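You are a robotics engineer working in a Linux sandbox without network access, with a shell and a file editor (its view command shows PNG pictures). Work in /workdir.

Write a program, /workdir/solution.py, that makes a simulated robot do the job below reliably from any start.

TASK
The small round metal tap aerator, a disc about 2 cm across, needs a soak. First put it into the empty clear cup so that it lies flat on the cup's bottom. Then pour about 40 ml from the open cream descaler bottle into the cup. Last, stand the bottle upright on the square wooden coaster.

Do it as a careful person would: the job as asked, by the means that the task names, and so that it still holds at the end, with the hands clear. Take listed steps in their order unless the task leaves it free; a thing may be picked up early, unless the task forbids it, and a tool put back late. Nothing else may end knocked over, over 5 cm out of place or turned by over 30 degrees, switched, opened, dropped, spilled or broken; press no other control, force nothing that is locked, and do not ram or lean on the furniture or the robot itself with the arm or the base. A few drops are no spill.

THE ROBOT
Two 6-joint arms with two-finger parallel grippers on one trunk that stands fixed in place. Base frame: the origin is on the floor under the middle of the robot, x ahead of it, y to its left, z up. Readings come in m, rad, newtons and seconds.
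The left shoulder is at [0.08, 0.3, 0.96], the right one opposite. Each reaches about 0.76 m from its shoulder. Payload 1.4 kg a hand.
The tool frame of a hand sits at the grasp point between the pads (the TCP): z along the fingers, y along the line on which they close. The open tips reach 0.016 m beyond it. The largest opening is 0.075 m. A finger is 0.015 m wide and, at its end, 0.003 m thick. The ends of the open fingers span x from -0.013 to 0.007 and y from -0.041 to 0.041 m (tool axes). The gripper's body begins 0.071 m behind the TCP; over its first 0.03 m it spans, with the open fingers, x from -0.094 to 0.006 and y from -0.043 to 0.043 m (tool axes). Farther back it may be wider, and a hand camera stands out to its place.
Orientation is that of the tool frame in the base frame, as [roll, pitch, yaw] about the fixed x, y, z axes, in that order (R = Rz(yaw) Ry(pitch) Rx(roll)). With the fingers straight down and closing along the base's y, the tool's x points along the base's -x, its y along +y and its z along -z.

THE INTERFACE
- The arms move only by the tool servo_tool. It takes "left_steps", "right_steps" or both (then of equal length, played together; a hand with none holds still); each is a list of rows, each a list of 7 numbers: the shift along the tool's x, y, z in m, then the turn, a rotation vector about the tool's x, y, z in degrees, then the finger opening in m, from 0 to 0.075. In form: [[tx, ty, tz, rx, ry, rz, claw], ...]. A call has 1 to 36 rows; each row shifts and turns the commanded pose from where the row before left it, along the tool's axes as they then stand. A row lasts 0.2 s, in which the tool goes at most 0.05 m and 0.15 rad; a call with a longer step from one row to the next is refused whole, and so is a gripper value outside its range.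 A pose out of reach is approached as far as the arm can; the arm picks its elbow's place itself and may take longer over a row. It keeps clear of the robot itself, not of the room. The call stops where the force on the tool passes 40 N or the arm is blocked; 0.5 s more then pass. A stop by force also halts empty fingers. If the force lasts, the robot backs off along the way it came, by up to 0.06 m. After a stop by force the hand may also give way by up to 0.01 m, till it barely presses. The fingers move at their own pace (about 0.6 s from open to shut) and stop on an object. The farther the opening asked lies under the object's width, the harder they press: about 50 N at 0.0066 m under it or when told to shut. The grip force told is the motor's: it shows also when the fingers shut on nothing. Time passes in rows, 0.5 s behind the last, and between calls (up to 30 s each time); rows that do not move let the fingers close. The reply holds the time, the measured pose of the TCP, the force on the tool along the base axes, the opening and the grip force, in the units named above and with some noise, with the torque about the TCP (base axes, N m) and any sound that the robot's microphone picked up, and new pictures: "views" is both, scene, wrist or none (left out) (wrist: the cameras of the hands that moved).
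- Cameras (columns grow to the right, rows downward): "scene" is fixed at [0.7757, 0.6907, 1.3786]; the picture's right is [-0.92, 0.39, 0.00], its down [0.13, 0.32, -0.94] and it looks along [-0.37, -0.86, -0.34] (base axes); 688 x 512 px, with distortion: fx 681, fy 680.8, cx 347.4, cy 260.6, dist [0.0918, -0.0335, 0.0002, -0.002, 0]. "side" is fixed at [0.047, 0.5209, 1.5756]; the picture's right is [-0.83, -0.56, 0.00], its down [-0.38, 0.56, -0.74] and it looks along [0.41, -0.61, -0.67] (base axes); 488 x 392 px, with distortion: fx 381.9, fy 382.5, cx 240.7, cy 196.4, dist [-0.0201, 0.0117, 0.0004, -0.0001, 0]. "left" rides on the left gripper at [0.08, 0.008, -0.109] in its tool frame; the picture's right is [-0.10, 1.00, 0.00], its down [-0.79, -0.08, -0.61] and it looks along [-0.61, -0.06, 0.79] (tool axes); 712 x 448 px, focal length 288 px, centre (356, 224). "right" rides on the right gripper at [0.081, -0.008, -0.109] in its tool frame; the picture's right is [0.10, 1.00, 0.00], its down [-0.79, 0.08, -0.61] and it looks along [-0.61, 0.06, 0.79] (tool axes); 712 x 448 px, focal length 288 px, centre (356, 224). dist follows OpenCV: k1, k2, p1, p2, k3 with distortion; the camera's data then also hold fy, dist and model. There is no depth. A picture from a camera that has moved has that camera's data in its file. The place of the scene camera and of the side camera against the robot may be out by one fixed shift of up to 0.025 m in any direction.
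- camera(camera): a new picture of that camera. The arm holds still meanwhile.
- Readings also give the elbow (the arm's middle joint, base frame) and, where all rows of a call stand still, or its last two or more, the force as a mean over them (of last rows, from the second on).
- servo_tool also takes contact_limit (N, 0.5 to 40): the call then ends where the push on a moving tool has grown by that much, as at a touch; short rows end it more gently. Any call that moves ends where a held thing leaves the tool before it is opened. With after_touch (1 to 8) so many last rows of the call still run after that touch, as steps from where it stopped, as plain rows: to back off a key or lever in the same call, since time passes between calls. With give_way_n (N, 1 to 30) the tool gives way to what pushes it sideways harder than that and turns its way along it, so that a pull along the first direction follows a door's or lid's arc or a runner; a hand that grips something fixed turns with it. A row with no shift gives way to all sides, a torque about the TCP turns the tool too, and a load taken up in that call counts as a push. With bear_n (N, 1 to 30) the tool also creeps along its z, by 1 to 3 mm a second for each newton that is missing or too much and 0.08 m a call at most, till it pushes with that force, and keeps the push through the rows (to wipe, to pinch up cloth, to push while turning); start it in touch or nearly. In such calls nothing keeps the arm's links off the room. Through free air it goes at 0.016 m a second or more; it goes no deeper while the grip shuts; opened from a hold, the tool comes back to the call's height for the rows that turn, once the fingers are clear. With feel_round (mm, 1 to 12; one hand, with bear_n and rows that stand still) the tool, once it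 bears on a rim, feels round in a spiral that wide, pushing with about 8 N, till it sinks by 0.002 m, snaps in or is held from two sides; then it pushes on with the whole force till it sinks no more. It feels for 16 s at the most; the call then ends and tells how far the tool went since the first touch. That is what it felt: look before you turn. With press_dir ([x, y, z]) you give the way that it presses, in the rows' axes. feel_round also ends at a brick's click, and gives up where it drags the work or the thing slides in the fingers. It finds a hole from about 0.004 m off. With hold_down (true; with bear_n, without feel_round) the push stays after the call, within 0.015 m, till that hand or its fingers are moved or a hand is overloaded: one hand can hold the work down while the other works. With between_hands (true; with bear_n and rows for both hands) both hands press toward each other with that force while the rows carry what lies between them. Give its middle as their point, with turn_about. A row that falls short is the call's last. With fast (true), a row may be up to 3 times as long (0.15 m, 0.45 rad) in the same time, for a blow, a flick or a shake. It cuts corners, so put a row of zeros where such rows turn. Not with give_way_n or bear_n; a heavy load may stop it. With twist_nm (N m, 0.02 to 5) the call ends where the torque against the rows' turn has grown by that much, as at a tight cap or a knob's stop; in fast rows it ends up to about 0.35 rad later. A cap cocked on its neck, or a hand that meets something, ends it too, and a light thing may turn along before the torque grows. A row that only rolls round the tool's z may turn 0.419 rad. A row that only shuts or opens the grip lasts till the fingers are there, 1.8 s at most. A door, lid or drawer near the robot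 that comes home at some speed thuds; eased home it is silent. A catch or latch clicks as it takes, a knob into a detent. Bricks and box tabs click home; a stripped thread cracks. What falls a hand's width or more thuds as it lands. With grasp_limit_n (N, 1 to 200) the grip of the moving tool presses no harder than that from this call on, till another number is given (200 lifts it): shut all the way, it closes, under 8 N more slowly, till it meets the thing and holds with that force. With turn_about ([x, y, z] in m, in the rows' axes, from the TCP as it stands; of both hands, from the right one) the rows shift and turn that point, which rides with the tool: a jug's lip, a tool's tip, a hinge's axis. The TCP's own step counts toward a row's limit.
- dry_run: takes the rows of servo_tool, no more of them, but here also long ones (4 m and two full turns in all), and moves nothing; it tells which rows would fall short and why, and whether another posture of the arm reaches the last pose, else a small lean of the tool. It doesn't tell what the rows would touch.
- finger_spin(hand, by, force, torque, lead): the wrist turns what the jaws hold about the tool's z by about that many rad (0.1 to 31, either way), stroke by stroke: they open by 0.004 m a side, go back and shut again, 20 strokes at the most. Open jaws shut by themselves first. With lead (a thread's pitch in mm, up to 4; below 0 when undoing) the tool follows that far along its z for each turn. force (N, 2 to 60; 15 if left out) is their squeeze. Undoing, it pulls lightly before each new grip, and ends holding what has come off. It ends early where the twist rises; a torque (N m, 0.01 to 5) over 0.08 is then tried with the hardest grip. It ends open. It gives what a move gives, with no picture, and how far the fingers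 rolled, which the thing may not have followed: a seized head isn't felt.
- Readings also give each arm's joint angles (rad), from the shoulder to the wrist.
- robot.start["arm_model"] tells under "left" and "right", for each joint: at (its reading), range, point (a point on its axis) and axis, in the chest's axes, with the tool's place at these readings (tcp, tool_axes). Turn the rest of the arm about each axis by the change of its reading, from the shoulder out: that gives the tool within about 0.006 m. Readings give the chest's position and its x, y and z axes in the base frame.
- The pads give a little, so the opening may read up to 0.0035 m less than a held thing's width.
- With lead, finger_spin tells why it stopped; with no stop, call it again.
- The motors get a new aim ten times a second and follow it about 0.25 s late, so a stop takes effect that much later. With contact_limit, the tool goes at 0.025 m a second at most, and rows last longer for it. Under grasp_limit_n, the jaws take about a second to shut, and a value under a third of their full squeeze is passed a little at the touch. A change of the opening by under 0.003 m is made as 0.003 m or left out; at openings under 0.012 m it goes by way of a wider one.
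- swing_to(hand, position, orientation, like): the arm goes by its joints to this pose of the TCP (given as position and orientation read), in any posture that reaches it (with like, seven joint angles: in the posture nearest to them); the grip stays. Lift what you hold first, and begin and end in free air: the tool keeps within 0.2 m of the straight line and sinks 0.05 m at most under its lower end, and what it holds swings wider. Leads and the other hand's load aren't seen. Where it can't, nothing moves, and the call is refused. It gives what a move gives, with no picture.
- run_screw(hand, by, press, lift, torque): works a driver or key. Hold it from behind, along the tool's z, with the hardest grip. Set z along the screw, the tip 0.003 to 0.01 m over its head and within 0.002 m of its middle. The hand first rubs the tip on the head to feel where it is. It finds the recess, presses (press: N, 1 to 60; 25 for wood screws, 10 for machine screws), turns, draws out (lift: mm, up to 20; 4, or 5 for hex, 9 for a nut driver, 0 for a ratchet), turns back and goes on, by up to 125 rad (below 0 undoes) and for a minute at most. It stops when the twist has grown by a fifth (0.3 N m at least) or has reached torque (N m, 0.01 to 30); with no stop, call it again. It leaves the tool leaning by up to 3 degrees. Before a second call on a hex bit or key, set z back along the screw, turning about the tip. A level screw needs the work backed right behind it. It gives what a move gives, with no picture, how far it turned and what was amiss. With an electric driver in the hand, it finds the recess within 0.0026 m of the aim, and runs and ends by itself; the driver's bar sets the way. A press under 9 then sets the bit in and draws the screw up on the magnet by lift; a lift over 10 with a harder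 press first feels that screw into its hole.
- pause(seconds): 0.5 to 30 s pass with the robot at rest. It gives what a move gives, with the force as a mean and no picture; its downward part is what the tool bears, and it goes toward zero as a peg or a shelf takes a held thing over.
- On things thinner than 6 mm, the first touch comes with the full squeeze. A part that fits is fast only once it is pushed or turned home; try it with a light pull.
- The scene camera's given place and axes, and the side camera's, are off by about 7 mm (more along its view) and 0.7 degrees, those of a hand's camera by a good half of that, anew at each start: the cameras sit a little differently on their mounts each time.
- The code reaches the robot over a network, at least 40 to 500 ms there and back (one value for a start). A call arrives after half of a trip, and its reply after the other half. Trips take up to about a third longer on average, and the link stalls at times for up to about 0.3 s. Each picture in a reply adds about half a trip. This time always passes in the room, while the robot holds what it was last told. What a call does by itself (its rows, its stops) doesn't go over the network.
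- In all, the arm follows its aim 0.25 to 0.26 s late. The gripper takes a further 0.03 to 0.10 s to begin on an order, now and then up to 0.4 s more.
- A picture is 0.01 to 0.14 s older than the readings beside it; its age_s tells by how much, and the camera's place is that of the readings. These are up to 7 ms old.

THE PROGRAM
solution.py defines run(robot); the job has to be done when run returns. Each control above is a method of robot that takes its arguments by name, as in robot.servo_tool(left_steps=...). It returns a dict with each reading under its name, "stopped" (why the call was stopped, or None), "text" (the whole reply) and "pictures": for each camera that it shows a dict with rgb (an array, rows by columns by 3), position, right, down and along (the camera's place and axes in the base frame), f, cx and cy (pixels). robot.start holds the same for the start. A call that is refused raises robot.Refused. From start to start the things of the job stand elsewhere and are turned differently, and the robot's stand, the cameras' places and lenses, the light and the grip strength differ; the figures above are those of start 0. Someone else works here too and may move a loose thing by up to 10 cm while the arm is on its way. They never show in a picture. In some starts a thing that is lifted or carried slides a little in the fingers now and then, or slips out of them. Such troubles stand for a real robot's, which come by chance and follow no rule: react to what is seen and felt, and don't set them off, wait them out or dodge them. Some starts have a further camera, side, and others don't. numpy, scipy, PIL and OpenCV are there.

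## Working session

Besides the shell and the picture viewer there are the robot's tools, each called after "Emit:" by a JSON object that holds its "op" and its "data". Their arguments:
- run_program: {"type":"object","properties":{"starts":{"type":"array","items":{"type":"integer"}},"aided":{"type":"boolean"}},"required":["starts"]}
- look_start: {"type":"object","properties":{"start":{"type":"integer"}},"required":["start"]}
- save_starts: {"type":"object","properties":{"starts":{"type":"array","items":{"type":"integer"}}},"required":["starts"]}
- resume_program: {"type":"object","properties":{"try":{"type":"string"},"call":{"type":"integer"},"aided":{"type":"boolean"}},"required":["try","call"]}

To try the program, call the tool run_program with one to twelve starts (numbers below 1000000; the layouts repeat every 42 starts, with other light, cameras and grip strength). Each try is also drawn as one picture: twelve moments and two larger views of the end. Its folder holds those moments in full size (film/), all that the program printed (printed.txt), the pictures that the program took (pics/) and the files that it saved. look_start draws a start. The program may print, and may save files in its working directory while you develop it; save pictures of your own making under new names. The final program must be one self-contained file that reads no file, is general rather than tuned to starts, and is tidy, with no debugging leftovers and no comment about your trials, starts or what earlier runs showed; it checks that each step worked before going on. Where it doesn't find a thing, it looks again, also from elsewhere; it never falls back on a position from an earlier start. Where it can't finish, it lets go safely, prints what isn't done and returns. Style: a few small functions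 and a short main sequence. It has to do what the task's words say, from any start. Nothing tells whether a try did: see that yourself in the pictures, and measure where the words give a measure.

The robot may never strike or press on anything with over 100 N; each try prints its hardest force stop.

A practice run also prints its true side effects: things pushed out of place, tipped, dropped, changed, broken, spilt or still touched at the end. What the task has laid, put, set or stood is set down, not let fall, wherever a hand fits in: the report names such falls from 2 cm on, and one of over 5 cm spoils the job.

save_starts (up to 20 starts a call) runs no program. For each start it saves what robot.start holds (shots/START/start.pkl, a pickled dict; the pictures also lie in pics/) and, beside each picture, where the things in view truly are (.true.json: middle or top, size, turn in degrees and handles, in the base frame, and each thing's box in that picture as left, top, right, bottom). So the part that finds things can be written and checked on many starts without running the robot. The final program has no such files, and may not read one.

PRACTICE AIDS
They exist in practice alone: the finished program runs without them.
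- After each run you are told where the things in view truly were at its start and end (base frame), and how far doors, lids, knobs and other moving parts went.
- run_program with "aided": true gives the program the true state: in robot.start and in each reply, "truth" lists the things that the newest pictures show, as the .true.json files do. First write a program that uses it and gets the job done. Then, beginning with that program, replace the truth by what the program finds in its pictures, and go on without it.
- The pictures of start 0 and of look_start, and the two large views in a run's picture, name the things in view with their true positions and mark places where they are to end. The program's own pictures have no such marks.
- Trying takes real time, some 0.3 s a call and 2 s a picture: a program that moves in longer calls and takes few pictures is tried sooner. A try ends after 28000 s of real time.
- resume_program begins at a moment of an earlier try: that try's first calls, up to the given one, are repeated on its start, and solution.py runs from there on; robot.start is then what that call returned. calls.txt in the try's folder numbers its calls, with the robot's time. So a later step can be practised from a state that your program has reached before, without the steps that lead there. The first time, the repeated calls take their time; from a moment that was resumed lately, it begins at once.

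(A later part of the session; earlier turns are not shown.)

```bash
cd /workdir && cat src/d_arm.py src/f_job.py
```

```text
# ---------------------------------------------------------------- one arm

DROOP = 0.006  # the hands hang about this much lower than they are read


class Arm:
    """Moves a hand by poses, and looks through its camera."""

    def __init__(self, robot, side):
        self.robot, self.side, self.name = robot, side, 'left' if side > 0 else 'right'
        self.read(robot.start)
        self.command, self.bias, self.opening = self.pose, np.zeros(3), OPEN
        self.camera_offset = np.zeros(3)
        self.holding = self.grip = None

    def read(self, reply):
        self.pose = pose(reply[self.name + '_position'],
                         Rotation.from_euler('xyz', reply[self.name + '_orientation']).as_matrix())
        self.width, self.clock = reply[self.name + '_gripper_width'], reply['t']

    def load(self):
        return load_balls(self.holding, self.grip) if self.holding else []

    def within_reach(self, T, span=0.5152):
        return moved(T, -1.1 * max(posture(T, self.side)[1] - span, 0) * heading(bearing(self.side, T[:3, 3])))

    def stations(self, goal, step, swing):
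        """Poses on the straight way to goal, the closer together the straighter the elbow is."""
        way = between(self.command, goal, 400)
        change = np.linalg.inv(self.command) @ way[0]
        least = max(np.linalg.norm(change[:3, 3]) / step, np.linalg.norm(rotation_vector(change[:3, :3])) / swing)
        rows = (10 * abs(np.gradient(np.log(posture(way, self.side)[0][:, 2])))).clip(least + 1e-6).cumsum()
        return way[np.searchsorted(rows, np.linspace(0, rows[-1], int(rows[-1]) + 2)[1:])]

    def follow(self, poses, step=0.03, swing=0.12, still=0, **options):
        """Send the hand through these poses in straight lines; near full stretch it lags, and is given time."""
        rows = []
        for goal in poses:
            for T in self.stations(self.within_reach(moved(goal, self.bias)), step, swing):
                change, self.command = np.linalg.inv(self.command) @ T, T
                rows.append([*change[:3, 3].tolist(), *np.degrees(rotation_vector(change[:3, :3])).tolist(), self.opening])
                still = max(still, 4 * int(posture(T, self.side)[1] > 0.485))
        rows += [[0] * 6 + [self.opening]] * still
        for first in range(0, len(rows), 36):
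            reply = self.robot.servo_tool(**{self.name + '_steps': rows[first:first + 36]}, **options)
            self.read(reply)
            missed = np.linalg.norm((self.command - self.pose)[:3, 3])
            if reply['stopped'] or 'out of reach' in reply['text']:
                self.command = self.pose
            if self.holding and self.width < 0.012:
                self.holding = None
                raise Setback(f'something slipped out of the {self.name} hand')
            if reply['stopped'] or 'out of reach' in reply['text'] and missed > 0.045:
                raise Setback(f"the {self.name} hand was held up: {reply['stopped'] or 'out of reach'}")

    def settle(self, T, tolerance=0.0025, step=0.02):
        """Go to a pose, and make up for the soft joints until it is read there."""
        self.follow([T], step)
        for _ in range(4):
            error = (T - self.pose)[:3, 3]
            if np.linalg.norm(error * [1, 1, 0.7]) < tolerance:
                break
            self.bias = (self.bias + 0.8 * error).clip(-0.035, 0.035)
            self.follow([T])

    def travel(self, goal, posts):
        """Go to a pose by a way that keeps clear of the posts."""
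        if self.holding != 'bottle':
            self.bias = DROOP * UP
        pace = (0.015, 0.06) if self.holding else ()
        self.follow(plan_way(self.pose, goal, self.side, posts, self.width, self.load()), *pace)

    def swing_to(self, T):
        self.read(self.robot.swing_to(hand=self.name, position=T[:3, 3].tolist(),
                                      orientation=Rotation.from_matrix(T[:3, :3]).as_euler('xyz').tolist()))
        self.command, self.bias = T, np.zeros(3)

    def set_fingers(self, opening, **options):
        self.opening = opening
        self.follow([], still=5, **options)

    def touch_down(self, T):
        """Sink from above the pose T until the hand or its load rests on something."""
        goal, stalled = moved(T, 0.012 * UP), 0
        self.follow([goal], 0.01)
        while stalled < 3 + max((self.pose - T)[2, 3] - 0.008, 0) / 0.005:
            height, goal = self.pose[2, 3], moved(goal, -0.003 * UP)
            if height < T[2, 3] - 0.025:
                raise Setback('there is nothing to stand on')
            self.bias[:2] += 0.5 * (T - self.pose)[:2, 3] * (stalled == 0)
            self.follow([goal], still=1)
            stalled = stalled + 1 if height - self.pose[2, 3] < 0.0008 else 0
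        self.bias[2] -= (self.pose - goal)[2, 3]

    def look(self, past_load=False):
        """A picture from the hand's camera, with the fingers left out, and the bottle too if asked."""
        view = View(self.robot.camera(camera=self.name)['pictures'][self.name])
        view.eye = view.eye + self.camera_offset @ view.axes
        finger = np.vstack([FINGER_EDGE, [[0.0065, 0.025, -0.07], [-0.09, 0, -0.06]]]) + [0, self.width / 2, 0]
        for corners in (finger, finger * [1, -1, 1], list(product([0.008, -0.09], [-0.05, 0.05], [-0.062, -0.1]))):
            view.hide(view.project(carried(self.pose, np.array(corners))))
        if past_load and self.holding:
            view.hide(drawn(view, self.holding, (self.pose @ self.grip)[None])[0])
        return view


# ---------------------------------------------------------------- handling things

WIDE = (0.04, 0.04, 0.03)  # how far a thing may seem to be from where another camera placed it
# Where the left hand looks from: x, y, z, and yaw, tilt and roll in degrees.
LOOKOUTS = {'aslant': (0.331, 0.244, 1.158, -23.7, 33.5, -15), 'steep': (0.406, 0.103, 1.232, 10.4, 49.7, 161),
            'near': (0.3, 0.2, 1.08, -5, 22, 0), 'far': (0.44, 0.16, 1.1, -20, 30, 0)}


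class Job:
    """What is known of the bench, and how far the work has come."""

    def __init__(self, robot):
        self.robot = robot
        self.arms = {side: Arm(robot, side) for side in (1, -1)}
        self.places = {}
        self.soaking = False
        self.level = CUP_FLOOR

    def other_arm(self, arm):
        other = self.arms[-arm.side]
        return as_posts(*bulk(other.pose, other.side, OPEN, other.load()))

    def posts(self, arm, *without):
        return np.vstack([obstacles(self.places, *without), self.other_arm(arm)])


def lookout(side, kind='aslant'):
    """A pose high over the bench's edge from which the hand's camera sees the bench."""
    x, y, z, yaw, tilt, roll = LOOKOUTS[kind]
    return pose([x, y * side, z], aim(rad(yaw * side), rad(tilt)) @ about(UP, rad(roll * side)))


def get_ready(job):
    """Raise the hands that hang in front of the bench, drawing them back first."""
    for arm in job.arms.values():
        (_, y, z), R = arm.pose[:3, 3], arm.pose[:3, :3]
        if z < 0.98:
            arm.follow([pose([0.25, y, z], R), pose([0.25, y, 0.98], R), lookout(arm.side)])


def survey(job):
    """Place the things with the fixed cameras and the empty hands' ones, from more places while one is missing."""
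    free, views = [arm for arm in job.arms.values() if not arm.holding], []
    for arm in free:
        shots = []
        for kind in ('steep', 'aslant'):
            arm.swing_to(lookout(arm.side, kind))
            shots.append((arm.look(), arm.pose))
        arm.camera_offset = arm.camera_offset + camera_offset(shots)[0]
        views += [view for view, _ in shots]
    views += [View(job.robot.camera(camera=name)['pictures'][name]) for name in ('scene', 'side')
              if name in job.robot.start['pictures']]
    sought = set(ROOM) - {arm.holding for arm in job.arms.values()} - {'pad end', 'aerator' * job.soaking}
    job.places = find_things(views, sorted(sought))
    for kind, arm in product(('near', 'far'), free):
        if sought & set(CLEAR) - set(job.places):
            arm.travel(lookout(arm.side, kind), job.posts(arm))
            views.append(arm.look())
            go_home(job, arm)
            job.places = find_things(views, sorted(sought))
    for name in sought & set(CLEAR) - set(job.places):
        raise Setback(f'the {name} is not to be seen')


def sight(job, arm, name, foot, reach=WIDE):
    """The pose of a thing near foot as this hand's camera shows it; raises Setback if it isn't there."""
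    seen, clearness = fit(arm.look(past_load=True), name, pose(foot, np.eye(3)), reach)
    if clearness < CLEAR[name]:
        raise Setback(f'the {name} is not where it was')
    job.places[name] = np.r_[seen[:2, 3], job.places[name][2]]
    return seen


def go_home(job, arm):
    """Take the hand out of the way; a bottle in it is kept upright."""
    if arm.holding == 'bottle':
        arm.travel(pose([0.36, 0.24 * arm.side, 1.03], np.eye(3)) @ np.linalg.inv(arm.grip), job.posts(arm))
    else:
        arm.travel(lookout(arm.side), job.posts(arm))
    if not arm.holding:
        arm.set_fingers(OPEN)


def withdraw(job):
    """Break off whatever the hands were doing, and clear the view of the bench."""
    for arm in sorted(job.arms.values(), key=lambda arm: not arm.holding):
        if arm.holding == 'bottle':
            axis = (arm.pose @ arm.grip)[:3, 2]
            upright = turn(np.cross(axis, UP) / np.sinc(np.arccos(axis[2]) / np.pi)) @ arm.pose[:3, :3]
            arm.follow([pose(arm.pose[:3, 3] + 0.04 * UP, upright)], 0.01, 0.08)
        elif not arm.holding and arm.pose[2, 3] < BENCH + 0.15:
            arm.set_fingers(min(arm.width + 0.025, OPEN))
            arm.bias = DROOP * UP
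            arm.follow([backed_off(arm.pose)], 0.015)
    for arm in sorted(job.arms.values(), key=lambda arm: bool(arm.holding)):
        go_home(job, arm)


def take(job, name, hold, plan):
    """Home in on a thing with the hand's camera, grip it and lift it."""
    arm, foot = job.arms[plan.side], job.places[name]
    T = moved(plan.take, -foot)
    way = np.arctan2(T[1, 2], T[0, 2])
    first = pose(0.11 * UP - 0.08 * heading(way), aim(way, rad(48))) if name == 'bottle' else backed_off(T)
    arm.set_fingers(hold.opening)
    arm.travel(arm.within_reach(moved(first, foot), 0.495), job.posts(arm))
    foot = sight(job, arm, name, foot + DROOP * UP)[:3, 3]
    if name == 'bottle':
        arm.follow([backed_off(moved(T, foot))])
    arm.settle(backed_off(moved(T, foot), 0.03 if name == 'aerator' else 0.05))
    seen = sight(job, arm, name, foot, 0.012)
    if name == 'aerator':
        arm.touch_down(moved(T, seen[:3, 3]))
        seen = sight(job, arm, name, seen[:3, 3], 0.008)
    else:
        arm.settle(moved(T, seen[:3, 3]), 0.004, 0.01)
    arm.set_fingers(0, grasp_limit_n=hold.squeeze)
    if abs(arm.width - hold.width) > 0.005:
        raise Setback(f'the fingers missed the {name}')
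    arm.holding, arm.grip = name, grip_on(seen, arm.pose)
    arm.grip[1, 3] = 0
    del job.places[name]
    arm.settle(moved(arm.pose, 0.03 * UP - 0.015 * heading(bearing(arm.side, foot))), 0.008, 0.008)


def check_grip(arm):
    """See how the bottle now sits in the fingers."""
    seen, clearness = fit(arm.look(), 'bottle', arm.pose @ arm.grip, (0.012, 0.005, 0.02))
    if clearness < CLEAR['bottle']:
        raise Setback('the bottle has shifted in the fingers')
    arm.grip = grip_on(seen, arm.pose)


def let_go(arm, opening):
    arm.holding = None
    arm.set_fingers(opening)


def set_down(job, arm, goal, *without):
    """Carry the held thing to goal, lower it until it stands, let go and back off."""
    name = arm.holding
    arm.travel(moved(plan_setting(job.places, arm.side, name, arm.grip, goal, *without).put, 0.04 * UP),
               job.posts(arm, *without))
    if name == 'bottle':
        check_grip(arm)
    arm.touch_down(moved(plan_setting(job.places, arm.side, name, arm.grip, goal, *without).put, DROOP * UP))
    foot = (arm.pose @ arm.grip)[:3, 3]
    job.places[name] = np.r_[foot[:2], goal[2]]
    let_go(arm, min(arm.width + 0.025, OPEN))
    arm.bias = DROOP * UP + (arm.bias * [1, 1, 0])
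    arm.follow([backed_off(arm.pose)], 0.015)
    sight(job, arm, name, foot, 0.02)
    go_home(job, arm)


def put_aside(job, arm, stage):
    """Stand the held thing on a free spot that suits both this hand and the stage that comes next."""
    def trouble(spot):
        setting = plan_setting(job.places, arm.side, arm.holding, arm.grip, spot).risk
        return setting ** 3 + min(stage({**job.places, arm.holding: spot}).risk, 1.5) ** 3 if setting < 1 else 9 + setting

    set_down(job, arm, min(free_spots(job.places, arm.holding), key=trouble))


def holder(job, name, can_go_on, stage):
    """The arm that holds the named thing and can go on with it, if any; whatever else is held is put aside."""
    for arm in job.arms.values():
        if arm.holding == name and can_go_on(arm):
            return arm
        if arm.holding:
            put_aside(job, arm, stage)


def prepare(job, *stages):
    """The plan for the first of these stages, after moving aside or nearer what makes it hard."""
    for _ in range(3):
        plan = stages[0](job.places)
        relay = plan_relay(job.places, stages) if plan.risk > 0.85 else None
        if relay is None:
            break
        name, spot, carry = relay
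        take(job, name, RELAY[name], carry)
        set_down(job, job.arms[carry.side], spot)
    plan = stages[0](job.places)
    if plan.risk > 1.25:
        raise Setback('there is no clear way to do it')
    return plan


# ---------------------------------------------------------------- the job

def put_aerator_in_cup(job):
    holder(job, None, lambda arm: False, plan_insertion)
    plan = prepare(job, plan_insertion, plan_pouring)
    arm, R = job.arms[plan.side], plan.put[:3, :3]
    take(job, 'aerator', PINCH, plan)
    height = np.interp(-R[2, 2], [0.35, 0.7], [0.062, 0.056])
    T = pose(height * UP - R @ (arm.grip @ [0, 0, 0.006, 1])[:3], R)
    near = 0.025 * UP - 0.03 * heading(bearing(arm.side, job.places['cup']))
    arm.travel(moved(T, job.places['cup'] + near + 0.01 * UP), job.posts(arm))
    cup = sight(job, arm, 'cup', job.places['cup'] + DROOP * UP)
    arm.settle(moved(T, target_in(cup[:3, 3], arm.side) + near * [0.3, 0.3, 0.7]))
    cup = sight(job, arm, 'cup', cup[:3, 3], 0.012)
    arm.settle(moved(T, target_in(cup[:3, 3] + 0.06 * (cup[:3, 2] - UP), arm.side)), 0.003, 0.006)
    let_go(arm, arm.width + 0.008)
    arm.follow([moved(arm.pose, near * [0.3, 0.3, 1]), moved(arm.pose, near * [2, 2, 1.2])], 0.01)
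    if fit(arm.look(), 'aerator', moved(cup, CUP_FLOOR * UP), (0.025, 0.025, 0.008))[1] < CLEAR['aerator']:
        raise Setback('the aerator is not seen to lie flat in the cup')
    job.soaking = True
    go_home(job, arm)


def dose(job, arm, watcher, tipped):
    """Tip the bottle bit by bit while the other hand's camera reads the level in the cup."""
    view = watcher.look()
    cup, clearness = fit(view, 'cup', pose(job.places['cup'] + DROOP * UP, np.eye(3)), WIDE)
    if clearness < CLEAR['cup']:
        raise Setback('the cup cannot be seen well')
    gauge, tip = Gauge(view, cup, job.level), 60
    while millilitres(job.level) < DOSE - 4:
        start = job.level
        while millilitres(job.level) < DOSE - 3:
            clock = arm.clock
            arm.follow([tipped(tip)], swing=0.03)
            arm.bias += 0.3 * (tipped(tip) - arm.pose)[:3, 3]
            job.level = gauge.level(watcher.look())
            tip += min(arm.clock - clock, 1.5) * (0.3 if job.level > start else 1 if tip > 66 else 2)
            if tip > 100:
                raise Setback('the bottle is empty')
        arm.follow([tipped(tip - 12)], swing=0.07, still=8)
        job.level, tip = gauge.level(watcher.look()), tip - 4
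    arm.follow([tipped(55)], swing=0.06)


def pour_descaler(job):
    if millilitres(job.level) >= DOSE - 4:
        return
    arm = holder(job, 'bottle', lambda arm: pours(job.places, arm.side, arm.grip)[0].risk < 0.85, plan_pouring)
    if arm is None:
        plan = prepare(job, plan_pouring)
        arm = job.arms[plan.side]
        take(job, 'bottle', BODY, plan)
    check_grip(arm)
    pour, watch = plan_watched_pour(job.places, arm.side, arm.grip)
    cup, watcher = job.places['cup'] + DROOP * UP, job.arms[watch.side]

    def tipped(tip):
        return pour_poses(target_in(cup, arm.side), arm.grip, pour.yaw, pour.swing, np.array(tip))

    arm.travel(tipped(0), job.posts(arm))
    arm.follow([tipped(15)], 0.01, 0.06)
    arm.settle(tipped(30), 0.006, 0.01)
    check_grip(arm)
    seen = sight(job, arm, 'cup', cup)
    cup = seen[:3, 3] + 0.06 * (seen[:3, 2] - UP)
    arm.follow([tipped(42)], 0.01, 0.06)
    arm.settle(tipped(55), 0.004, 0.01)
    watcher.set_fingers(0)
    watcher.travel(watch.put, job.posts(watcher))
    job.robot.pause(seconds=2)
    dose(job, arm, watcher, tipped)
    go_home(job, watcher)
    arm.follow([tipped(tip) for tip in (42, 30, 15, 0)], 0.01, 0.06)


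def stand_bottle_on_coaster(job):
    def top():
        return job.places['coaster'] + 0.012 * UP

    arm = holder(job, 'bottle', lambda arm: plan_setting(job.places, arm.side, 'bottle', arm.grip, top(),
                                                         'coaster').risk < 0.9, plan_standing)
    if arm is None:
        plan = prepare(job, plan_standing)
        arm = job.arms[plan.side]
        take(job, 'bottle', BODY, plan)
    arm.travel(plan_watch(job.places, arm.side, 'coaster', job.other_arm(arm), arm.load()).put, job.posts(arm))
    sight(job, arm, 'coaster', job.places['coaster'] + DROOP * UP)
    set_down(job, arm, top(), 'coaster')


def run(robot):
    job = Job(robot)
    steps = [put_aerator_in_cup, pour_descaler, stand_bottle_on_coaster]
    for attempt in range(6):
        try:
            withdraw(job) if attempt else get_ready(job)
            survey(job)
            while steps:
                steps[0](job)
                steps.pop(0)
            return
        except (Setback, robot.Refused) as setback:
            print('Starting over from here:', setback)
    print('Not done:', ', '.join(step.__name__.replace('_', ' ') for step in steps))
```

```bash
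cd /workdir && cat src/c_vis.py; cut -c1-220 src/e_find.py; cat src/z_dbg.py; cat build.sh
```

```text
# ---------------------------------------------------------------- seeing

# Round things by their profile (radius, height).
PROFILES = {'aerator': [(0.0107, 0), (0.0107, 0.012)], 'cup': [(0.0233, 0.002), (0.0285, 0.06)],
            'bottle': [(0.026, 0), (0.03, 0.006), (0.03, 0.09), (0.018, 0.115), (0.018, 0.13)],
            'below bottle': [(0.03, -0.02), (0.03, 0)], 'cap': [(0.02, 0), (0.02, 0.02)],
            'sprayer': [(0.056, 0), (0.062, 0.01), (0.062, 0.13), (0.03, 0.17)]}
# The outline of a finger as its hand's camera sees it, in tool axes, with y counted from the pad.
FINGER_EDGE = np.array([[-43.5, 0, -40], [-3.5, 0, 15], [6.5, 1, 15.5], [6.5, 6.8, -11], [6.5, 21.5, -50]]) / 1000


class View:
    """A picture together with its camera."""

    def __init__(self, picture):
        self.axes = np.array([picture[key] for key in ('right', 'down', 'along')])
        self.eye = np.array(picture['position'])
        self.focal = np.array([picture['f'], picture.get('fy', picture['f'])])
        self.centre = np.array([picture['cx'], picture['cy']]) - 0.5
        self.lens = picture.get('dist', np.zeros(4))[:4]
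        self.light = np.log(picture['rgb'].astype(np.float32) + 20)
        self.free = np.ones(self.light.shape[:2], np.float32)
        self.cache = {}

    def project(self, points):
        local = (points - self.eye) @ self.axes.T
        x, y = np.moveaxis(local[..., :2] / local[..., 2:].clip(1e-3), -1, 0)
        if np.any(self.lens):
            k1, k2, p1, p2 = self.lens
            r = np.minimum(x * x + y * y, 1)
            k = 1 + k1 * r + k2 * r * r
            x, y = x * k + 2 * p1 * x * y + p2 * (r + 2 * x * x), y * k + p1 * (r + 2 * y * y) + 2 * p2 * x * y
        return (np.stack([x, y], -1) * self.focal + self.centre).clip(-9000, 9000).astype(np.float32)

    def hide(self, pixels):
        """Leave out the part of the picture that these pixels span."""
        hull = cv2.convexHull(pixels.astype(np.int32))
        cv2.fillPoly(self.free, [hull], 0)
        cv2.polylines(self.free, [hull], True, 0, 5)

    def slopes(self, blur):
        """The gradients of brightness and of greyness, which tells most things from the orange wood."""
        if blur not in self.cache:
            tones = np.dstack([self.light.mean(2), 2 * (self.light[..., 2] - self.light[..., 0])])
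            self.cache[blur] = np.dstack([ndimage.gaussian_filter(tones, (blur, blur, 0), order) * blur * 40
                                          for order in ((0, 1, 0), (1, 0, 0))])
        return self.cache[blur]

    def edges(self, pixels, blur):
        """For each piece of some polylines: the gradients across and along it, and whether it is in sight."""
        step, middle = np.diff(pixels, axis=1), (pixels[:, 1:] + pixels[:, :-1]) / 2
        length = np.linalg.norm(step, axis=-1, keepdims=True)
        x, y = np.split(step / (length + 1e-6), 2, -1)
        dx, dy = np.split(sample(self.slopes(blur), middle), 2, -1)
        return dx * y - dy * x, dx * x + dy * y, sample(self.free, middle) * np.minimum(length[..., 0], 1)


def sample(image, pixels):
    return np.concatenate([cv2.remap(image, part, None, cv2.INTER_LINEAR)
                           for part in np.array_split(pixels, len(pixels) // 30000 + 1)])


def subdivide(line, pieces):
    line = np.asarray(line)
    along = np.r_[0, np.linalg.norm(np.diff(line, axis=0), axis=1).cumsum()]
    return np.stack([np.interp(np.linspace(0, along[-1], pieces + 1), along, values) for values in line.T], -1)


def outline(name, eye):
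    """A thing's outline in its own axes, seen from eye: side, foot, side, and the edge of its top."""
    if name == 'coaster':
        rim = subdivide([[1, 1, 1], [-1, 1, 1], [-1, -1, 1], [1, -1, 1], [1, 1, 1]], 40)
        facing = (eye[:, None] * rim * (abs(rim) > 0.999))[..., :2].max(-1) > 0.045
        return np.concatenate([rim - UP * facing[..., None], rim + 0 * eye[:, None]], 1) * [0.045, 0.045, 0.012]
    profile = np.array(PROFILES[name])
    r, z = subdivide(profile, int(np.clip(profile[-1, 1] * 200, 4, 20))).T
    far = np.hypot(eye[:, :1], eye[:, 1:2])
    edge = np.arccos(np.clip((r + np.gradient(r, z) * (eye[:, 2:] - z)) / far, -1, 1))
    arc = np.linspace(-1, 1, 13)[1:]
    back = np.where((eye[:, 2:] > z[-1]) | (name == 'cup'), np.pi + (np.pi - edge[:, -1:]) * arc, -edge[:, -1:] * arc)
    angle = np.hstack([-edge[:, ::-1], edge[:, :1] * arc, edge[:, 1:], back, edge[:, -1:] * arc])
    r, z = (np.r_[v[::-1], [v[0]] * 12, v[1:], [v[-1]] * 24] for v in (r, z))
    return r[:, None] * heading(angle + np.arctan2(eye[:, 1:2], eye[:, :1])) + z[:, None] * UP


def drawn(view, name, T, pieces=None):
    """The pixels of a thing's outline for each of these poses."""
    line = outline(name, ((view.eye - T[:, None, :3, 3]) @ T[:, :3, :3])[:, 0])
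    if pieces:
        line = line[:, np.linspace(0, line.shape[1] - 1, pieces + 1).round().astype(int)]
    return view.project(carried(T, line))


def strength(across, along, seen):
    """How well edges in the picture follow some polylines."""
    each = np.log1p((across ** 2).sum(-1)) - np.log1p((along ** 2).sum(-1))
    return (each * seen).sum(1) / (seen.sum(1) + 0.15 * seen.shape[1])


def climb(score, start, steps, rounds=7):
    """Search on ever finer grids about start, along the given steps, for the best score."""
    grid = np.array(list(product(*[[0, -1, 1] if len(steps) > 3 else [0, -1, 1, -2, 2]] * len(steps)))) @ steps
    for scale in 0.7 ** np.arange(rounds):
        tries = start + scale * grid
        scores = score(tries)
        start = tries[scores.argmax()]
    return start, scores.max()


def camera_offset(shots):
    """How far a hand's camera sits from where it is said to, in its own axes, by the look of the open fingers."""
    def score(offsets, blur):
        total = 0
        for (view, T), flip in product(shots, (1, -1)):
            edge = carried(T, (subdivide(FINGER_EDGE, 60) + [0, OPEN / 2, 0]) * [1, flip, 1])
            across, along, _ = view.edges(view.project(edge - (offsets @ view.axes)[:, None]), blur)
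            total += strength(across, along, np.ones(across.shape[:2]))
        return total / len(shots) / 2

    grid = np.array(list(product(*[np.arange(-0.011, 0.012, 0.001)] * 2, np.arange(-0.012, 0.013, 0.002))))
    return climb(lambda offsets: score(offsets, 1), grid[score(grid, 2).argmax()], 0.0005 * np.eye(3))


def likeness(view, name, T, blur):
    """How well the picture shows a thing at each of these poses."""
    across, along, seen = view.edges(drawn(view, name, T), blur)
    if name != 'bottle':
        return strength(across, along, seen)
    # The label's dark band has edges like the foot, but the foot is greyer than what is below and the sides end there.
    across[:, 20:32] *= across[:, 20:32, 1:] > 0
    below = drawn(view, 'below bottle', T)
    return strength(across, along, seen) - sum(strength(*view.edges(side, blur)).clip(0) / 4
                                               for side in (below[:, :5], below[:, 16:21]))


def fit(view, name, guess, reach):
    """The pose at which a close view shows the thing, within about reach along guess's axes, and how clearly."""
    radius, height = ROOM[name][0][0], ROOM[name][-1][2]
    middle = guess[:3, 3] + height / 2 * guess[:3, 2]

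    def poses(changes):
        R = guess[:3, :3] @ turn(changes[..., 3:] * [1, 1, 0]) @ about(UP, changes[..., 5])
        return pose(middle + changes[..., :3] - height / 2 * R[..., 2], R)

    def doubt(changes):
        return ((changes[:, :3] @ guess[:3, :3] / reach) ** 2).sum(1) / 2 + 4 * (changes[:, 3:5] ** 2).sum(1)

    def score(changes, blur=1):
        return likeness(view, name, poses(changes), blur) - doubt(changes)

    ray = middle - view.eye
    distance, across = np.linalg.norm(ray), np.cross(ray, guess[:3, 2])
    shifts = np.array([3, 3, 1.5 * distance / radius]) * distance / view.focal[0]
    steps = np.diag([0, 0, 0, 0.12, 0.12, 0.16])
    steps[:3, :3] = [shift * v / np.linalg.norm(v) for shift, v in zip(shifts, (across, np.cross(across, ray), ray))]
    spans, spin = [np.arange(-n, n + 1) for n in np.max(reach) // shifts + 1], [5] * (name == 'coaster')
    tries = np.array(list(product(*spans, [0], [0], range(10 if spin else 1)))) @ steps
    tries = tries[doubt(tries) < 0.8]
    starts = tries[score(tries, 2).argsort()[-6:]]
    best = max((climb(score, start, steps[[0, 1, 2] + spin] / 3, 4) for start in starts), key=lambda found: found[1])
    change, clearness = climb(score, best[0], steps[[0, 1, 2, 3, 4] + spin] / 3, 9)
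    return poses(change), clearness + doubt(change[None])[0]


class Gauge:
    """Follows the rising level in the cup from a camera at rest: the surface is an ellipse greener than the cup was."""

    def __init__(self, view, cup, level):
        self.heights = np.arange(level, 0.045, 0.0005)
        eye = (view.eye - cup[:3, 3]) @ cup[:3, :3]
        arc = np.arctan2(eye[1], eye[0]) + np.linspace(-1.25, 1.25, 40)
        z = self.heights[:, None, None]
        rings, outward = inner_radius(z) * heading(np.r_[arc, arc + np.pi]) + z * UP, np.repeat([-UP, UP], 40, 0)
        self.inside, self.outside = (carried(cup, rings + offset * outward) for offset in (-0.0005, 0.0025))
        self.earlier = [self.contrast(view)]
        self.belief = 100 * (level - self.heights)

    def contrast(self, view):
        green = cv2.GaussianBlur(view.light[..., 1] - view.light[..., 0], (0, 0), 0.8)
        return sample(green, view.project(self.inside)) - sample(green, view.project(self.outside))

    def level(self, view):
        """The likeliest level, given this picture and that the level only rises, a little at a time."""
        contrast = self.contrast(view)
        evidence = np.tanh((contrast - self.earlier[0]) / 0.02).mean(1)
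        evidence[:8] = np.r_[0.22, evidence[1:8].clip(max=0.26)]  # a wet floor looks much like a low level
        rise = self.heights[:, None] - self.heights
        self.belief = evidence + (0.6 * self.belief - (rise / np.where(rise > 0, 0.016, 0.003)) ** 2).max(1)
        if self.belief.argmax() == 0:
            self.earlier = self.earlier[-2:] + [contrast]
        return self.heights[self.belief.argmax()]


def inner_radius(height):
    return 0.0235 + height / 12


def millilitres(level):
    return max(level - CUP_FLOOR, 0) * np.pi * inner_radius((level + CUP_FLOOR) / 2) ** 2 * 1e6


# ---------------------------------------------------------------- finding things on the bench

CELL = 0.005
GRID = np.stack(np.meshgrid(np.arange(0.33, 0.9, CELL), np.arange(-0.66, 0.44, CELL), [BENCH], indexing='ij'), -1)[:, :, 0]
SPINS = {'coaster': rad(np.arange(0, 90, 11.25)), 'pad': rad(np.arange(0, 180, 15))}
SQUARE = subdivide([[1, 1, 1], [-1, 1, 1], [-1, -1, 1], [1, -1, 1], [1, 1, 1]], 24) * [0.045, 0.045, 0.012]
TONES = np.float32([[1, 1, 1], [-8, 0, 8], [-8, -5, 8], [8, -13, 5]])  # bright, grey, grey for its brightness, red
# How much each cue speaks for a thing.
LOOKS = {'aerator': [-14, 8, 3, 3, 1, 2, 2, -2, 7, 2, 3, -9, -6, 5],
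         'cup': [-9, 11, 7, -3, 0, 4, 1, -11, -1, 7, -6, -2, 0, 1],
         'bottle': [-23, 14, 9, 0, 2, 1, -3, 3, -1, 2, 1, 2, 1, 10],
         'coaster': [-23, 6, 1, 2, -4, 4, 4, -3, 4, -4, -5, 2, 5, 5, 9, 10],
         'sprayer': [-23, 17, 2, 10, 3, 7, 2, -7, -1, -1, 6, 7, 3, -6],
         'cap': [-14, 5, 8, 2, -3, 5, 6, 3, -4, 2, 1, -1, -4, 2]}
SURE = 7.5  # the votes that a thing needs
CLEAR = {'aerator': 1.3, 'cup': 0.7, 'bottle': 0.9, 'coaster': 0.5}


def tones(view):
    """The picture in tones, and how much each pixel looks like the bench's wood."""
    image, bench = cv2.GaussianBlur(view.light, (0, 0), 0.8) @ TONES.T, view.project(GRID[16:90:2, 54:194:2])
    wood = np.median(sample(image, bench)[sample(view.free, bench) > 0.9], 0)
    return image, np.exp(-(((image - wood) / np.float32([2, 2, 1.5, 0.5])) ** 2).sum(-1) / 2)


def dark_line(view, T, start, end, flanks):
    """For each pose, how clearly a dark line runs from start to end between lighter flanks, on any side of a square."""
    lines = np.linspace(start, end, 6) + np.array([*flanks, *np.outer([-0.2, 0, 0.2], np.subtract(*flanks))])[:, None]
    points = carried(pose(0 * UP, about(UP, rad([0, 90, 180, 270]))), lines.reshape(-1, 3)).reshape(-1, 3)
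    light = sample(view.light[..., 1], view.project(carried(T, points))).reshape(-1, 4, 5, 6)
    return np.tanh((light[:, :, :2].min(2) - light[:, :, 2:].min(2)) / 0.2).mean(2).max(1)


def cues(view, name, spin):
    """Cells where a thing might stand, with cues: edges, contrast, and how plain and wooden it is in and about it."""
    T = pose(GRID.reshape(-1, 3), about(UP, spin))
    pixels = view.project(carried(T, SQUARE)) if name == 'coaster' else drawn(view, name, T, 24)
    across, along, seen = view.edges(pixels, 1.3 if view.focal[0] < 450 else 2.2)
    edge = np.tanh((np.log1p((across ** 2).sum(-1)) - np.log1p((along ** 2).sum(-1))) / 1.5) * seen
    cells = np.flatnonzero(edge.mean(1) >= min(edge.mean(1).max(), 0.2))
    edge, pixels, T, (image, wood) = edge[cells], pixels[cells], T[cells], tones(view)
    rings = [pixels + part * (pixels - pixels.mean(1, keepdims=True)) for part in (-0.4, 0.4)]
    inner, outer = (sample(image, ring) for ring in rings)
    contrast = np.tanh(inner - outer) * (sample(view.free, rings[0]) * sample(view.free, rings[1]))[..., None]
    columns = [np.ones(len(T)), edge.mean(1), edge.reshape(-1, 4, 6).mean(2).min(1), contrast.mean(1),
               abs(contrast[..., :3]).mean(1), *(np.tanh(ring.std(1).mean(1)) for ring in (inner, outer)),
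               *(sample(wood, ring).mean(1) for ring in rings)]
    if name == 'coaster':  # it has a dark split and dark sides
        columns += [dark_line(view, T, [0.012, 0, 0.012], [0.04, 0, 0.012], [[0, 0.007, 0], [0, -0.007, 0]]),
                    dark_line(view, T, [0.045, -0.04, 0.006], [0.045, 0.04, 0.006], [[-0.01, 0, 0.006], [0.01, 0, -0.006]])]
    return cells, np.column_stack(columns)


def evidence(view, name, spin):
    """For each cell of the bench, how much this view speaks for the thing standing there."""
    if name == 'pad':  # a red oblong
        red = ((view.light @ np.float32([1, -2, 1]) - 0.15) / 0.25).clip(0, 1) * view.free
        size = (abs((GRID[:29, :29] - GRID[14, 14]) @ about(UP, spin))[..., :2] - [0.04, 0.025]).max(-1)
        kernel = sum(sign * part / part.sum() for sign, part in ((1, size < 0), (-1, abs(size - 0.015) < 0.01)))
        return 8 * cv2.filter2D(sample(red, view.project(GRID + 0.015 * UP)), -1, kernel).clip(0)
    cells, found = cues(view, name, spin)
    scores = np.zeros(GRID.shape[:2], np.float32)
    scores.flat[cells] = (found @ LOOKS[name] + 4).clip(0, 8)
    return scores


def votes(view, name):
    """A view's evidence for each spin and cell, spread because the view may be a few centimetres out."""
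    slack = -(np.arange(-14, 15) * CELL / 0.018) ** 2 / 2
    scores = np.array([evidence(view, name, spin) for spin in SPINS.get(name, [0])])
    return ndimage.grey_dilation(ndimage.grey_dilation(scores, structure=slack[None, :, None]), structure=slack[None, None])


def find_things(views, names):
    """The feet of those of the named things that the views agree on; the clearest take their places first."""
    for view, name in product(views, names):
        if name not in view.cache:
            view.cache[name] = votes(view, name)
    totals, places = {name: sum(view.cache[name] for view in views) for name in names}, {}
    while totals and max(total.max() for total in totals.values()) > SURE:
        name = max(totals, key=lambda name: totals[name].max())
        spin, row, column = np.unravel_index(totals[name].argmax(), totals.pop(name).shape)
        places[name] = foot = GRID[row, column]
        if name == 'pad':
            places['pad'], places['pad end'] = (foot + end * heading(SPINS[name][spin]) for end in (-0.018, 0.018))
        for other, total in totals.items():
            if {name, other} not in ({'aerator', 'cup'}, {'bottle', 'coaster'}):
                total[:, np.linalg.norm(GRID - foot, axis=-1) < ROOM[name][0][0] + ROOM[other][0][0] - 0.02] = 0
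    return places


# ================= development only: logging =================
import pickle, traceback
np.set_printoptions(suppress=True, precision=4, linewidth=200)
KEY={'aerator':'tap aerator','cup':'dosing cup','bottle':'descaler bottle','coaster':'split wooden coaster','pad':'paint pad','sprayer':'pressure sprayer','cap':'descaler cap'}
LOG=[];TRUTH={};STATE={'n':0,'t':0};_OUT=open('out.txt','w')
def say(*a): _OUT.write('%3d %5.1f '%(STATE['n'],STATE['t'])+' '.join(map(str,a))+'\n');_OUT.flush()
def mm(v): return (np.asarray(v)*1e3).round(1)
class Spy:
    def __init__(s,r): s.r=r;s.start=r.start;s.Refused=r.Refused;s.note(r.start)
    def note(s,r):
        STATE['t']=r.get('t',STATE['t'])
        for t in r.get('truth',[]):
            for k,n in KEY.items():
                if t['name']==n:
                    if k in TRUTH and 'JOB' in globals() and k not in [a.holding for a in JOB.arms.values()] and np.linalg.norm(np.subtract(t['centre'],TRUTH[k]['centre']))>.004: say('MOVED',k,TRUTH[k]['centre'],t['centre'],t.get('tilt'))
                    TRUTH[k]=t
        for l in r.get('text','').split('\n'):
            if any(w in l for w in('sound','reach','stopped','heard')): say('TEXT',l[:200])
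    def __getattr__(s,name):
        def call(**k):
            STATE['n']+=1;r=getattr(s.r,name)(**k);s.note(r);return r
        return call
def tfoot(k):
    t=TRUTH.get(k);return None if t is None else np.r_[t['centre'][:2],t['foot_top_z'][0]]
_vi=View.__init__
def vi(s,p):
    _vi(s,p);s.pic=p;s.truth=dict(TRUTH);s.n=STATE['n']
View.__init__=vi
def pack(v): return dict(pic=v.pic,eye=v.eye,free=cv2.imencode('.png',(v.free*255).astype(np.uint8))[1],truth=v.truth,n=v.n)
_fit=fit
def fit(view,name,guess,reach):
    T,c=_fit(view,name,guess,reach);LOG.append(dict(kind='fit',view=pack(view),name=name,guess=guess,reach=reach,T=T,c=c,arms={s:a.pose for s,a in JOB.arms.items()}))
    f=tfoot(name);say('fit#%d'%(len(LOG)-1),name,'%.2f'%c,'moved',mm((T-guess)[:3,3]),'lean',np.degrees(T[:2,2]).round(1),'' if f is None else 'vs truth %s tilt %s'%(mm(T[:3,3]-f),TRUTH[name]['tilt']))
    return T,c
_level=Gauge.level
def level(s,view):
    l=_level(s,view);LOG.append(dict(kind='level',view=pack(view),level=l));b=TRUTH.get('bottle',{})
    say('level#%d %.1f mm %.1f ml'%(len(LOG)-1,l*1e3,millilitres(l)),b.get('tilt'),b.get('centre'));return l
Gauge.level=level
def wrap(obj,name,fmt):
    f=getattr(obj,name) if obj else globals()[name]
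    def g(*a,**k):
        n=STATE['n'];r=f(*a,**k);say(name,'(%d calls)'%(STATE['n']-n),fmt(r,*a,**k));return r
    setattr(obj,name,g) if obj else globals().__setitem__(name,g)
def yt(T): return None if T is None else '%s %d/%d'%(T[:3,3].round(3),np.degrees(np.arctan2(T[1,2],T[0,2])),np.degrees(np.arccos(-T[2,2])))
wrap(Arm,'settle',lambda r,s,T,*a:'%s err %s bias %s'%(s.name,mm((s.pose-T)[:3,3]),mm(s.bias)))
wrap(Arm,'touch_down',lambda r,s,T:'%s err %s bias %s'%(s.name,mm((s.pose-T)[:3,3]),mm(s.bias)))
wrap(Arm,'travel',lambda r,s,T,p:'%s to %s err %s'%(s.name,yt(T),mm((s.pose-T)[:3,3])))
wrap(Arm,'set_fingers',lambda r,s,o,**k:'%s %.3f -> %.4f'%(s.name,o,s.width))
wrap(None,'prepare',lambda p,*a:'risk %.2f side %d take %s put %s'%(p.risk,p.side,yt(p.take),yt(p.put)))
wrap(None,'plan_relay',lambda r,*a:r and (r[0],r[1],r[2].risk,r[2].side))
wrap(None,'plan_watched_pour',lambda r,*a:'%.2f yaw %d swing %d watch %.2f %s'%(r[0].risk,np.degrees(r[0].yaw),np.degrees(r[0].swing),r[1].risk,yt(r[1].put)))
wrap(None,'take',lambda r,j,n,h,p:'%s grip %s'%(n,mm(j.arms[p.side].grip[:3,3])))
wrap(None,'check_grip',lambda r,a:'grip %s %s'%(mm(a.grip[:3,3]),np.degrees(np.arctan2(a.grip[1:3,2],-a.grip[0,2])).round(1)))
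wrap(None,'camera_offset',lambda r,*a:(mm(r[0]),round(r[1],2)))
_find=globals().get('find_things')
def find_things(views,*a):
    LOG.append(dict(kind='survey',views=[pack(v) for v in views],truth=dict(TRUTH)))
    if _find is None:
        P={k:np.r_[t['centre'][:2],BENCH] for k,t in TRUTH.items() if k in a[0]};d=.018*heading(rad(TRUTH['pad']['yaw']));P['pad end']=P['pad']+d;P['pad']=P['pad']-d;return P
    P=_find(views,*a);LOG[-1]['places']=dict(P);say('survey#%d'%(len(LOG)-1),{k:tuple(map(float,(p[:2].round(3) if k not in TRUTH else mm((p-tfoot(k))[:2])))) for k,p in P.items()});return P
_ji=Job.__init__
def ji(s,r):
    global JOB;_ji(s,r);JOB=s
Job.__init__=ji
_pr=print
def print(*a): say('PRINT',*a);_pr(*a)
_run=run
def run(robot):
    try: _run(Spy(robot))
    except Exception: say(traceback.format_exc());_pr(traceback.format_exc().split('\n')[-2])
    finally: pickle.dump(LOG,open('log.pkl','wb'))
#!/bin/bash
cd /workdir; cat src/[a-f]_*.py > final.py
if [ "$1" = final ]; then cp final.py solution.py; else cat final.py $(ls src/y_aid.py 2>/dev/null) src/z_dbg.py > solution.py; fi
python3 -m py_compile solution.py && wc -l final.py
```

```bash
cd /workdir && cat t8.py; cat poke_exp.py; cat t40.py; cat lib.py; cat summ.py; ls; ls shots | wc -l
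```

```text
import sys,time
exec(open('src/a_geo.py').read()+open('src/b_plan.py').read())
from summ import truth
KEY={'aerator':'tap aerator','cup':'dosing cup','bottle':'descaler bottle','coaster':'split wooden coaster','pad':'paint pad','sprayer':'pressure sprayer'}
def world(s):
    T=truth(s);W={k:np.r_[T[n]['centre'][:2],.9] for k,n in KEY.items() if n in T};W['cap']=W['pad']+[.27,-.24,0] if 'descaler cap' not in T else np.r_[T['descaler cap']['centre'][:2],.9];W['pad end']=W['pad']+[0,.018,0];W['pad']=W['pad']-[0,.018,0];return W
def yt(T): return '%d/%d'%(np.degrees(np.arctan2(T[1,2],T[0,2])),np.degrees(np.arccos(-T[2,2])))
if __name__=='__main__':
  for s in (map(int,sys.argv[1:]) if sys.argv[1:] else range(32)):
    W=world(s);o='%2d'%s;t0=time.time()
    for stages in([plan_insertion,plan_pouring],[plan_pouring]):
        for k in range(3):
            p=stages[0](W)
            if p.risk<.8: break
            r=plan_relay(W,stages)
            if r is None: break
            o+=' [%.2f: %s by %d to %s %.2f]'%(p.risk,r[0],r[2].side,r[1][:2].round(2),r[2].risk);W[r[0]]=r[1]
        p=stages[0](W);o+=' %s %s %.2f %s %s'%(stages[0].__name__[5:8],'LR'[p.side<0],p.risk,yt(p.take),yt(p.put));W.pop('aerator',0)
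    g=grip_on(pose(W.pop('bottle'),np.eye(3)),p.take);q,w=plan_watched_pour(W,p.side,g);o+=' pour %.2f %d %d span %.3f'%(q.risk,np.degrees(q.yaw),np.degrees(q.swing),posture(q.poses,p.side)[1].max())
    o+=' watch %.2f %s %.2f'%(w.risk,yt(w.put),np.linalg.norm((w.put@[.08,0,-.109,1])[:2]-W['cup'][:2]))
    o+=' coa %.2f'%holds(p.side,W['coaster']+.012*UP,BODY,obstacles(W,'bottle','coaster'))[1].min()
    c=plan_watch(W,p.side,'coaster',np.array([[0,0,0,0,0.]]),load_balls('bottle',g));o+=' look %.2f %s'%(c.risk,yt(c.put))
    print(o,'%.0fs'%(time.time()-t0),flush=True)

POKE=Hold(np.arange(20,41,2.5),0.042,0.002,0,0,0)
TIP=np.array([0.004,0,0.016])
def on_edge(view,cup):
    middle=(cup@[0,0,CUP_FLOOR+.0107,1])[:3];toward=np.arctan2(*(view.eye-middle)[1::-1])
    G=[pose(middle-.006*heading(y),cup[:3,:3]@about(UP,y)@about([0,1,0],np.pi/2)) for y in toward+rad(np.arange(-75,76,30))]
    F=[_fit(view,'aerator',g,(.005,.018,.018)) for g in G]
    T,c=max(F,key=lambda f:f[1]-(np.linalg.norm((f[0]@[0,0,.006,1])[:2]-middle[:2])>.019))
    LOG.append(dict(kind='fit',view=pack(view),name='aerator',guess=T,T=T,c=c,arms={}))
    say('edge#%d %.2f'%(len(LOG)-1,c),mm((T@[0,0,.006,1]-cup[:,3])[:3]),T[:3,2].round(2),'true',rel(),TRUTH['aerator']);return T,c
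def rel(): return mm(np.subtract(TRUTH['aerator']['centre'],TRUTH['cup']['centre'])+[0,0,.03])
def run(robot):
    job=Job(robot);job.soaking=True
    for arm in job.arms.values(): arm.opening=arm.width
    robot.camera(camera='scene');job.places={k:np.r_[t['centre'][:2],BENCH] for k,t in TRUTH.items() if k!='aerator'}
    for arm in job.arms.values(): go_home(job,arm)
    for arm in job.arms.values(): arm.camera_offset=camera_offset([(arm.look(),arm.pose)])[0]
    plans=[]
    for side in(1,-1):
        T,r=holds(side,job.places['cup'],POKE,obstacles(job.places,'cup'));i=(r+.02*POKE.tilts).argmin();plans.append(Plan(r[i]+.02*POKE.tilts[i],side,None,T[i]))
    plan=min(plans,key=lambda p:p.risk);arm=job.arms[plan.side];say('plan',plan.risk,plan.side,yt(plan.put));R=plan.put[:3,:3]
    arm.set_fingers(0)
    def tip(p): return pose(p-R@TIP,R)
    arm.travel(tip(job.places['cup']+.085*UP),job.posts(arm));cup=sight(job,arm,'cup',job.places['cup']+DROOP*UP)
    for k in range(5):
        arm.settle(tip(cup[:3,3]+.06*cup[:3,2]))
        view=arm.look();cup,_=fit(view,'cup',cup,.015);flat=fit(view,'aerator',moved(cup,CUP_FLOOR*UP),(.02,.02,.005))[1]
        if abs(TRUTH['aerator']['tilt']-90)>60: say('FLAT',flat);break
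        E,c=on_edge(view,cup);mid=(E@[0,0,.006,1])[:3];a=E[:3,2]*np.sign(E[:3,2]@(cup[:3,3]-mid));top=mid+.0107*cup[:3,2]+.002*a
        arm.settle(tip(top+.018*cup[:3,2]),.0025,.006);say('above',rel(),TRUTH['cup']['centre'],TRUTH['cup']['tilt'])
        arm.touch_down(tip(top));say('down',rel(),TRUTH['aerator']['tilt'],TRUTH['cup']['centre'],TRUTH['cup']['tilt'])
        P=arm.pose
        for d in np.arange(.01,.04,.005):
            arm.follow([moved(P,d*a)],.005);say('drag',rel(),TRUTH['aerator']['tilt'],TRUTH['cup']['centre'],TRUTH['cup']['tilt'],mm((arm.pose-P)[:3,3]))
            if (arm.pose-P)[:3,3]@a>.012: break
        arm.bias[2]=DROOP;arm.follow([moved(arm.pose,.012*UP),tip(cup[:3,3]+.06*cup[:3,2])],.006);say('up',rel(),TRUTH['aerator']['tilt'],TRUTH['cup']['centre'],TRUTH['cup']['tilt'])
    arm.follow([tip(cup[:3,3]+.1*UP)])
from lib import *
PROFILES['mouth']=[(.018,0),(.018,.012)];ROOM['mouth']=[(.018,0,.012)];ims=[]
for d in sorted(sum((glob.glob('runs/%s*'%a) for a in sys.argv[1:]),[])):
  if not os.path.exists(d+'/log.pkl'): continue
  L=pickle.load(open(d+'/log.pkl','rb'));lv=[i for i,e in enumerate(L) if e.get('kind')=='level']
  if not lv: continue
  o=[l for l in open(d+'/out.txt') if 'plan_watched' in l][-1].split();way=heading(rad(int(o[o.index('yaw')+1])+int(o[o.index('swing')+1])))
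  c=L[lv[0]-1];b=[e for e in L[:lv[0]] if e.get('name')=='bottle'][-1];v=unpack(c['view']);side=min((1,-1),key=lambda s:np.linalg.norm(b['arms'][s][:3,3]-b['view']['eye']))
  G=c['arms'][side]@np.linalg.inv(b['arms'][side])@b['T']@pose(.118*UP,np.eye(3));p=[e for e in L[:lv[0]-1] if e.get('name')=='cup'][-1]['T']
  prior=G[:3,3]-(p@[0,0,.06,1])[:3];rim=(c['T']@[0,0,.06,1])[:3];G[:3,3]=rim+prior
  t0=time.time();T,s=fit(v,'mouth',G,.03);t=v.truth;a=rad(t['bottle']['tilt']);ax=np.sin(a)*way+np.cos(a)*UP
  true=np.array(t['bottle']['centre'])+.065*ax-t['cup']['centre']-.03*UP
  ray=(rim-v.eye)*[1,1,0];ray/=np.linalg.norm(ray);B=np.array([ray,np.cross(UP,ray),UP]);m=lambda x:(B@x*1e3).round()
  print(d[5:],'%.2f'%s,'(depth,lat,up) prior err',m(prior+.012*G[:3,2]-true),'fit err',m((T@[0,0,.012,1])[:3]-rim-true),'way vs ray %d'%np.degrees(np.arctan2(*(B@way)[1::-1])),'%.1fs'%(time.time()-t0))
  ims.append(crop(v,[drawn(v,'mouth',T[None])[0],drawn(v,'cup',c['T'][None])[0]],size=300,pad=.1)[::-1,::-1].copy())
mont(ims,'view/a.jpg',5)
exec(''.join(open(f'/workdir/src/{n}.py').read() for n in('a_geo','b_plan','c_vis','e_find')))
import pickle,sys,time,glob,os
from mont import mont
np.set_printoptions(suppress=True,precision=4,linewidth=200)
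KEY={'aerator':'tap aerator','cup':'dosing cup','bottle':'descaler bottle','coaster':'split wooden coaster','pad':'paint pad','sprayer':'pressure sprayer','cap':'descaler cap'}
def TT(r,h): return pose(np.array(r[h+'_position']),Rotation.from_euler('xyz',r[h+'_orientation']).as_matrix())
def rgb(v): return np.clip(np.exp(v.light)-20+.5,0,255).astype(np.uint8)[...,::-1].copy()
def crop(v,lines,size=300,pad=.35,cols=((0,255,0),(255,0,0),(0,0,255)),text=''):
    uv=np.concatenate(lines);lo,hi=uv.min(0),uv.max(0);c=(lo+hi)/2;w=max((hi-lo).max()*(1+2*pad),30);s=size/w
    M=np.float32([[s,0,size/2-s*c[0]],[0,s,size/2-s*c[1]]]);im=cv2.warpAffine(rgb(v),M,(size,size),flags=cv2.INTER_CUBIC)
    for l,col in zip(lines,list(cols)*9):
        for p in l@M[:,:2].T+M[:,2]: cv2.circle(im,(int(p[0]*16),int(p[1]*16)),14,col,-1,cv2.LINE_AA,4)
    cv2.putText(im,text,(3,14),0,.45,(0,0,0),3);cv2.putText(im,text,(3,14),0,.45,(255,255,255),1);return im
def unpack(p):
    v=View(p['pic']);v.eye=p['eye'];v.free=(cv2.imdecode(p['free'],0)/255).astype(np.float32);v.truth=p['truth'];return v
def load(run): return pickle.load(open(glob.glob('/workdir/runs/%s/log.pkl'%(run.replace('s','_start') if 's' in run else run+'*'))[0],'rb'))
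import pickle,json,glob,os,sys
import numpy as np
def truth(s):
    T={}
    for f in glob.glob(f'shots/{s}/pics/*.true.json'):
        for t in json.load(open(f))['things']:
            T.setdefault(t['name'],t)
    return T
if __name__=='__main__':
  for s in sorted(int(x) for x in os.listdir('shots')):
    d=pickle.load(open(f'shots/{s}/start.pkl','rb'))
    T=truth(s)
    print(s,list(d['pictures']),d['pictures']['scene']['position'],d['pictures']['scene']['rgb'].shape,d['pictures']['scene']['f'],d['left_position'],d['chest position'])
    for n,t in T.items():
        if any(k in n for k in('aerator','cup','descaler','coaster')):
            print('    ',n,t['centre'],t.get('size'),t.get('yaw'),t.get('foot_top_z'))
    print('     other:',[(n,t['centre'][:2]) for n,t in T.items() if 'size' in t and not any(k in n for k in('aerator','cup','descaler','coaster'))])
__pycache__
arm1.py
build.sh
core.py
ed.py
exp1.py
exp2.py
exp3.py
exp4.py
exp5.py
exp6.py
exp7.py
final.py
kin.py
lib.py
lib0.py
model.py
mont.py
pics
poke_exp.py
runs
setw.py
shots
solution.py
src
start0
summ.py
surveys.pkl
t1.py
t10.py
t11.py
t12.py
t13.py
t14.py
t15.py
t16.py
t17.py
t18.py
t19.py
t2.py
t20.py
t21.py
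t22.py
t23.py
t24.py
t25.py
t26.py
t27.py
t28.py
t29.py
t3.py
t30.py
t31.py
t32.py
t33.py
t34.py
t35.py
t36.py
t37.py
t38.py
t39.py
t4.py
t40.py
t5.py
t6.py
t7.py
t8.py
t9.py
view
vis0.py
32
```

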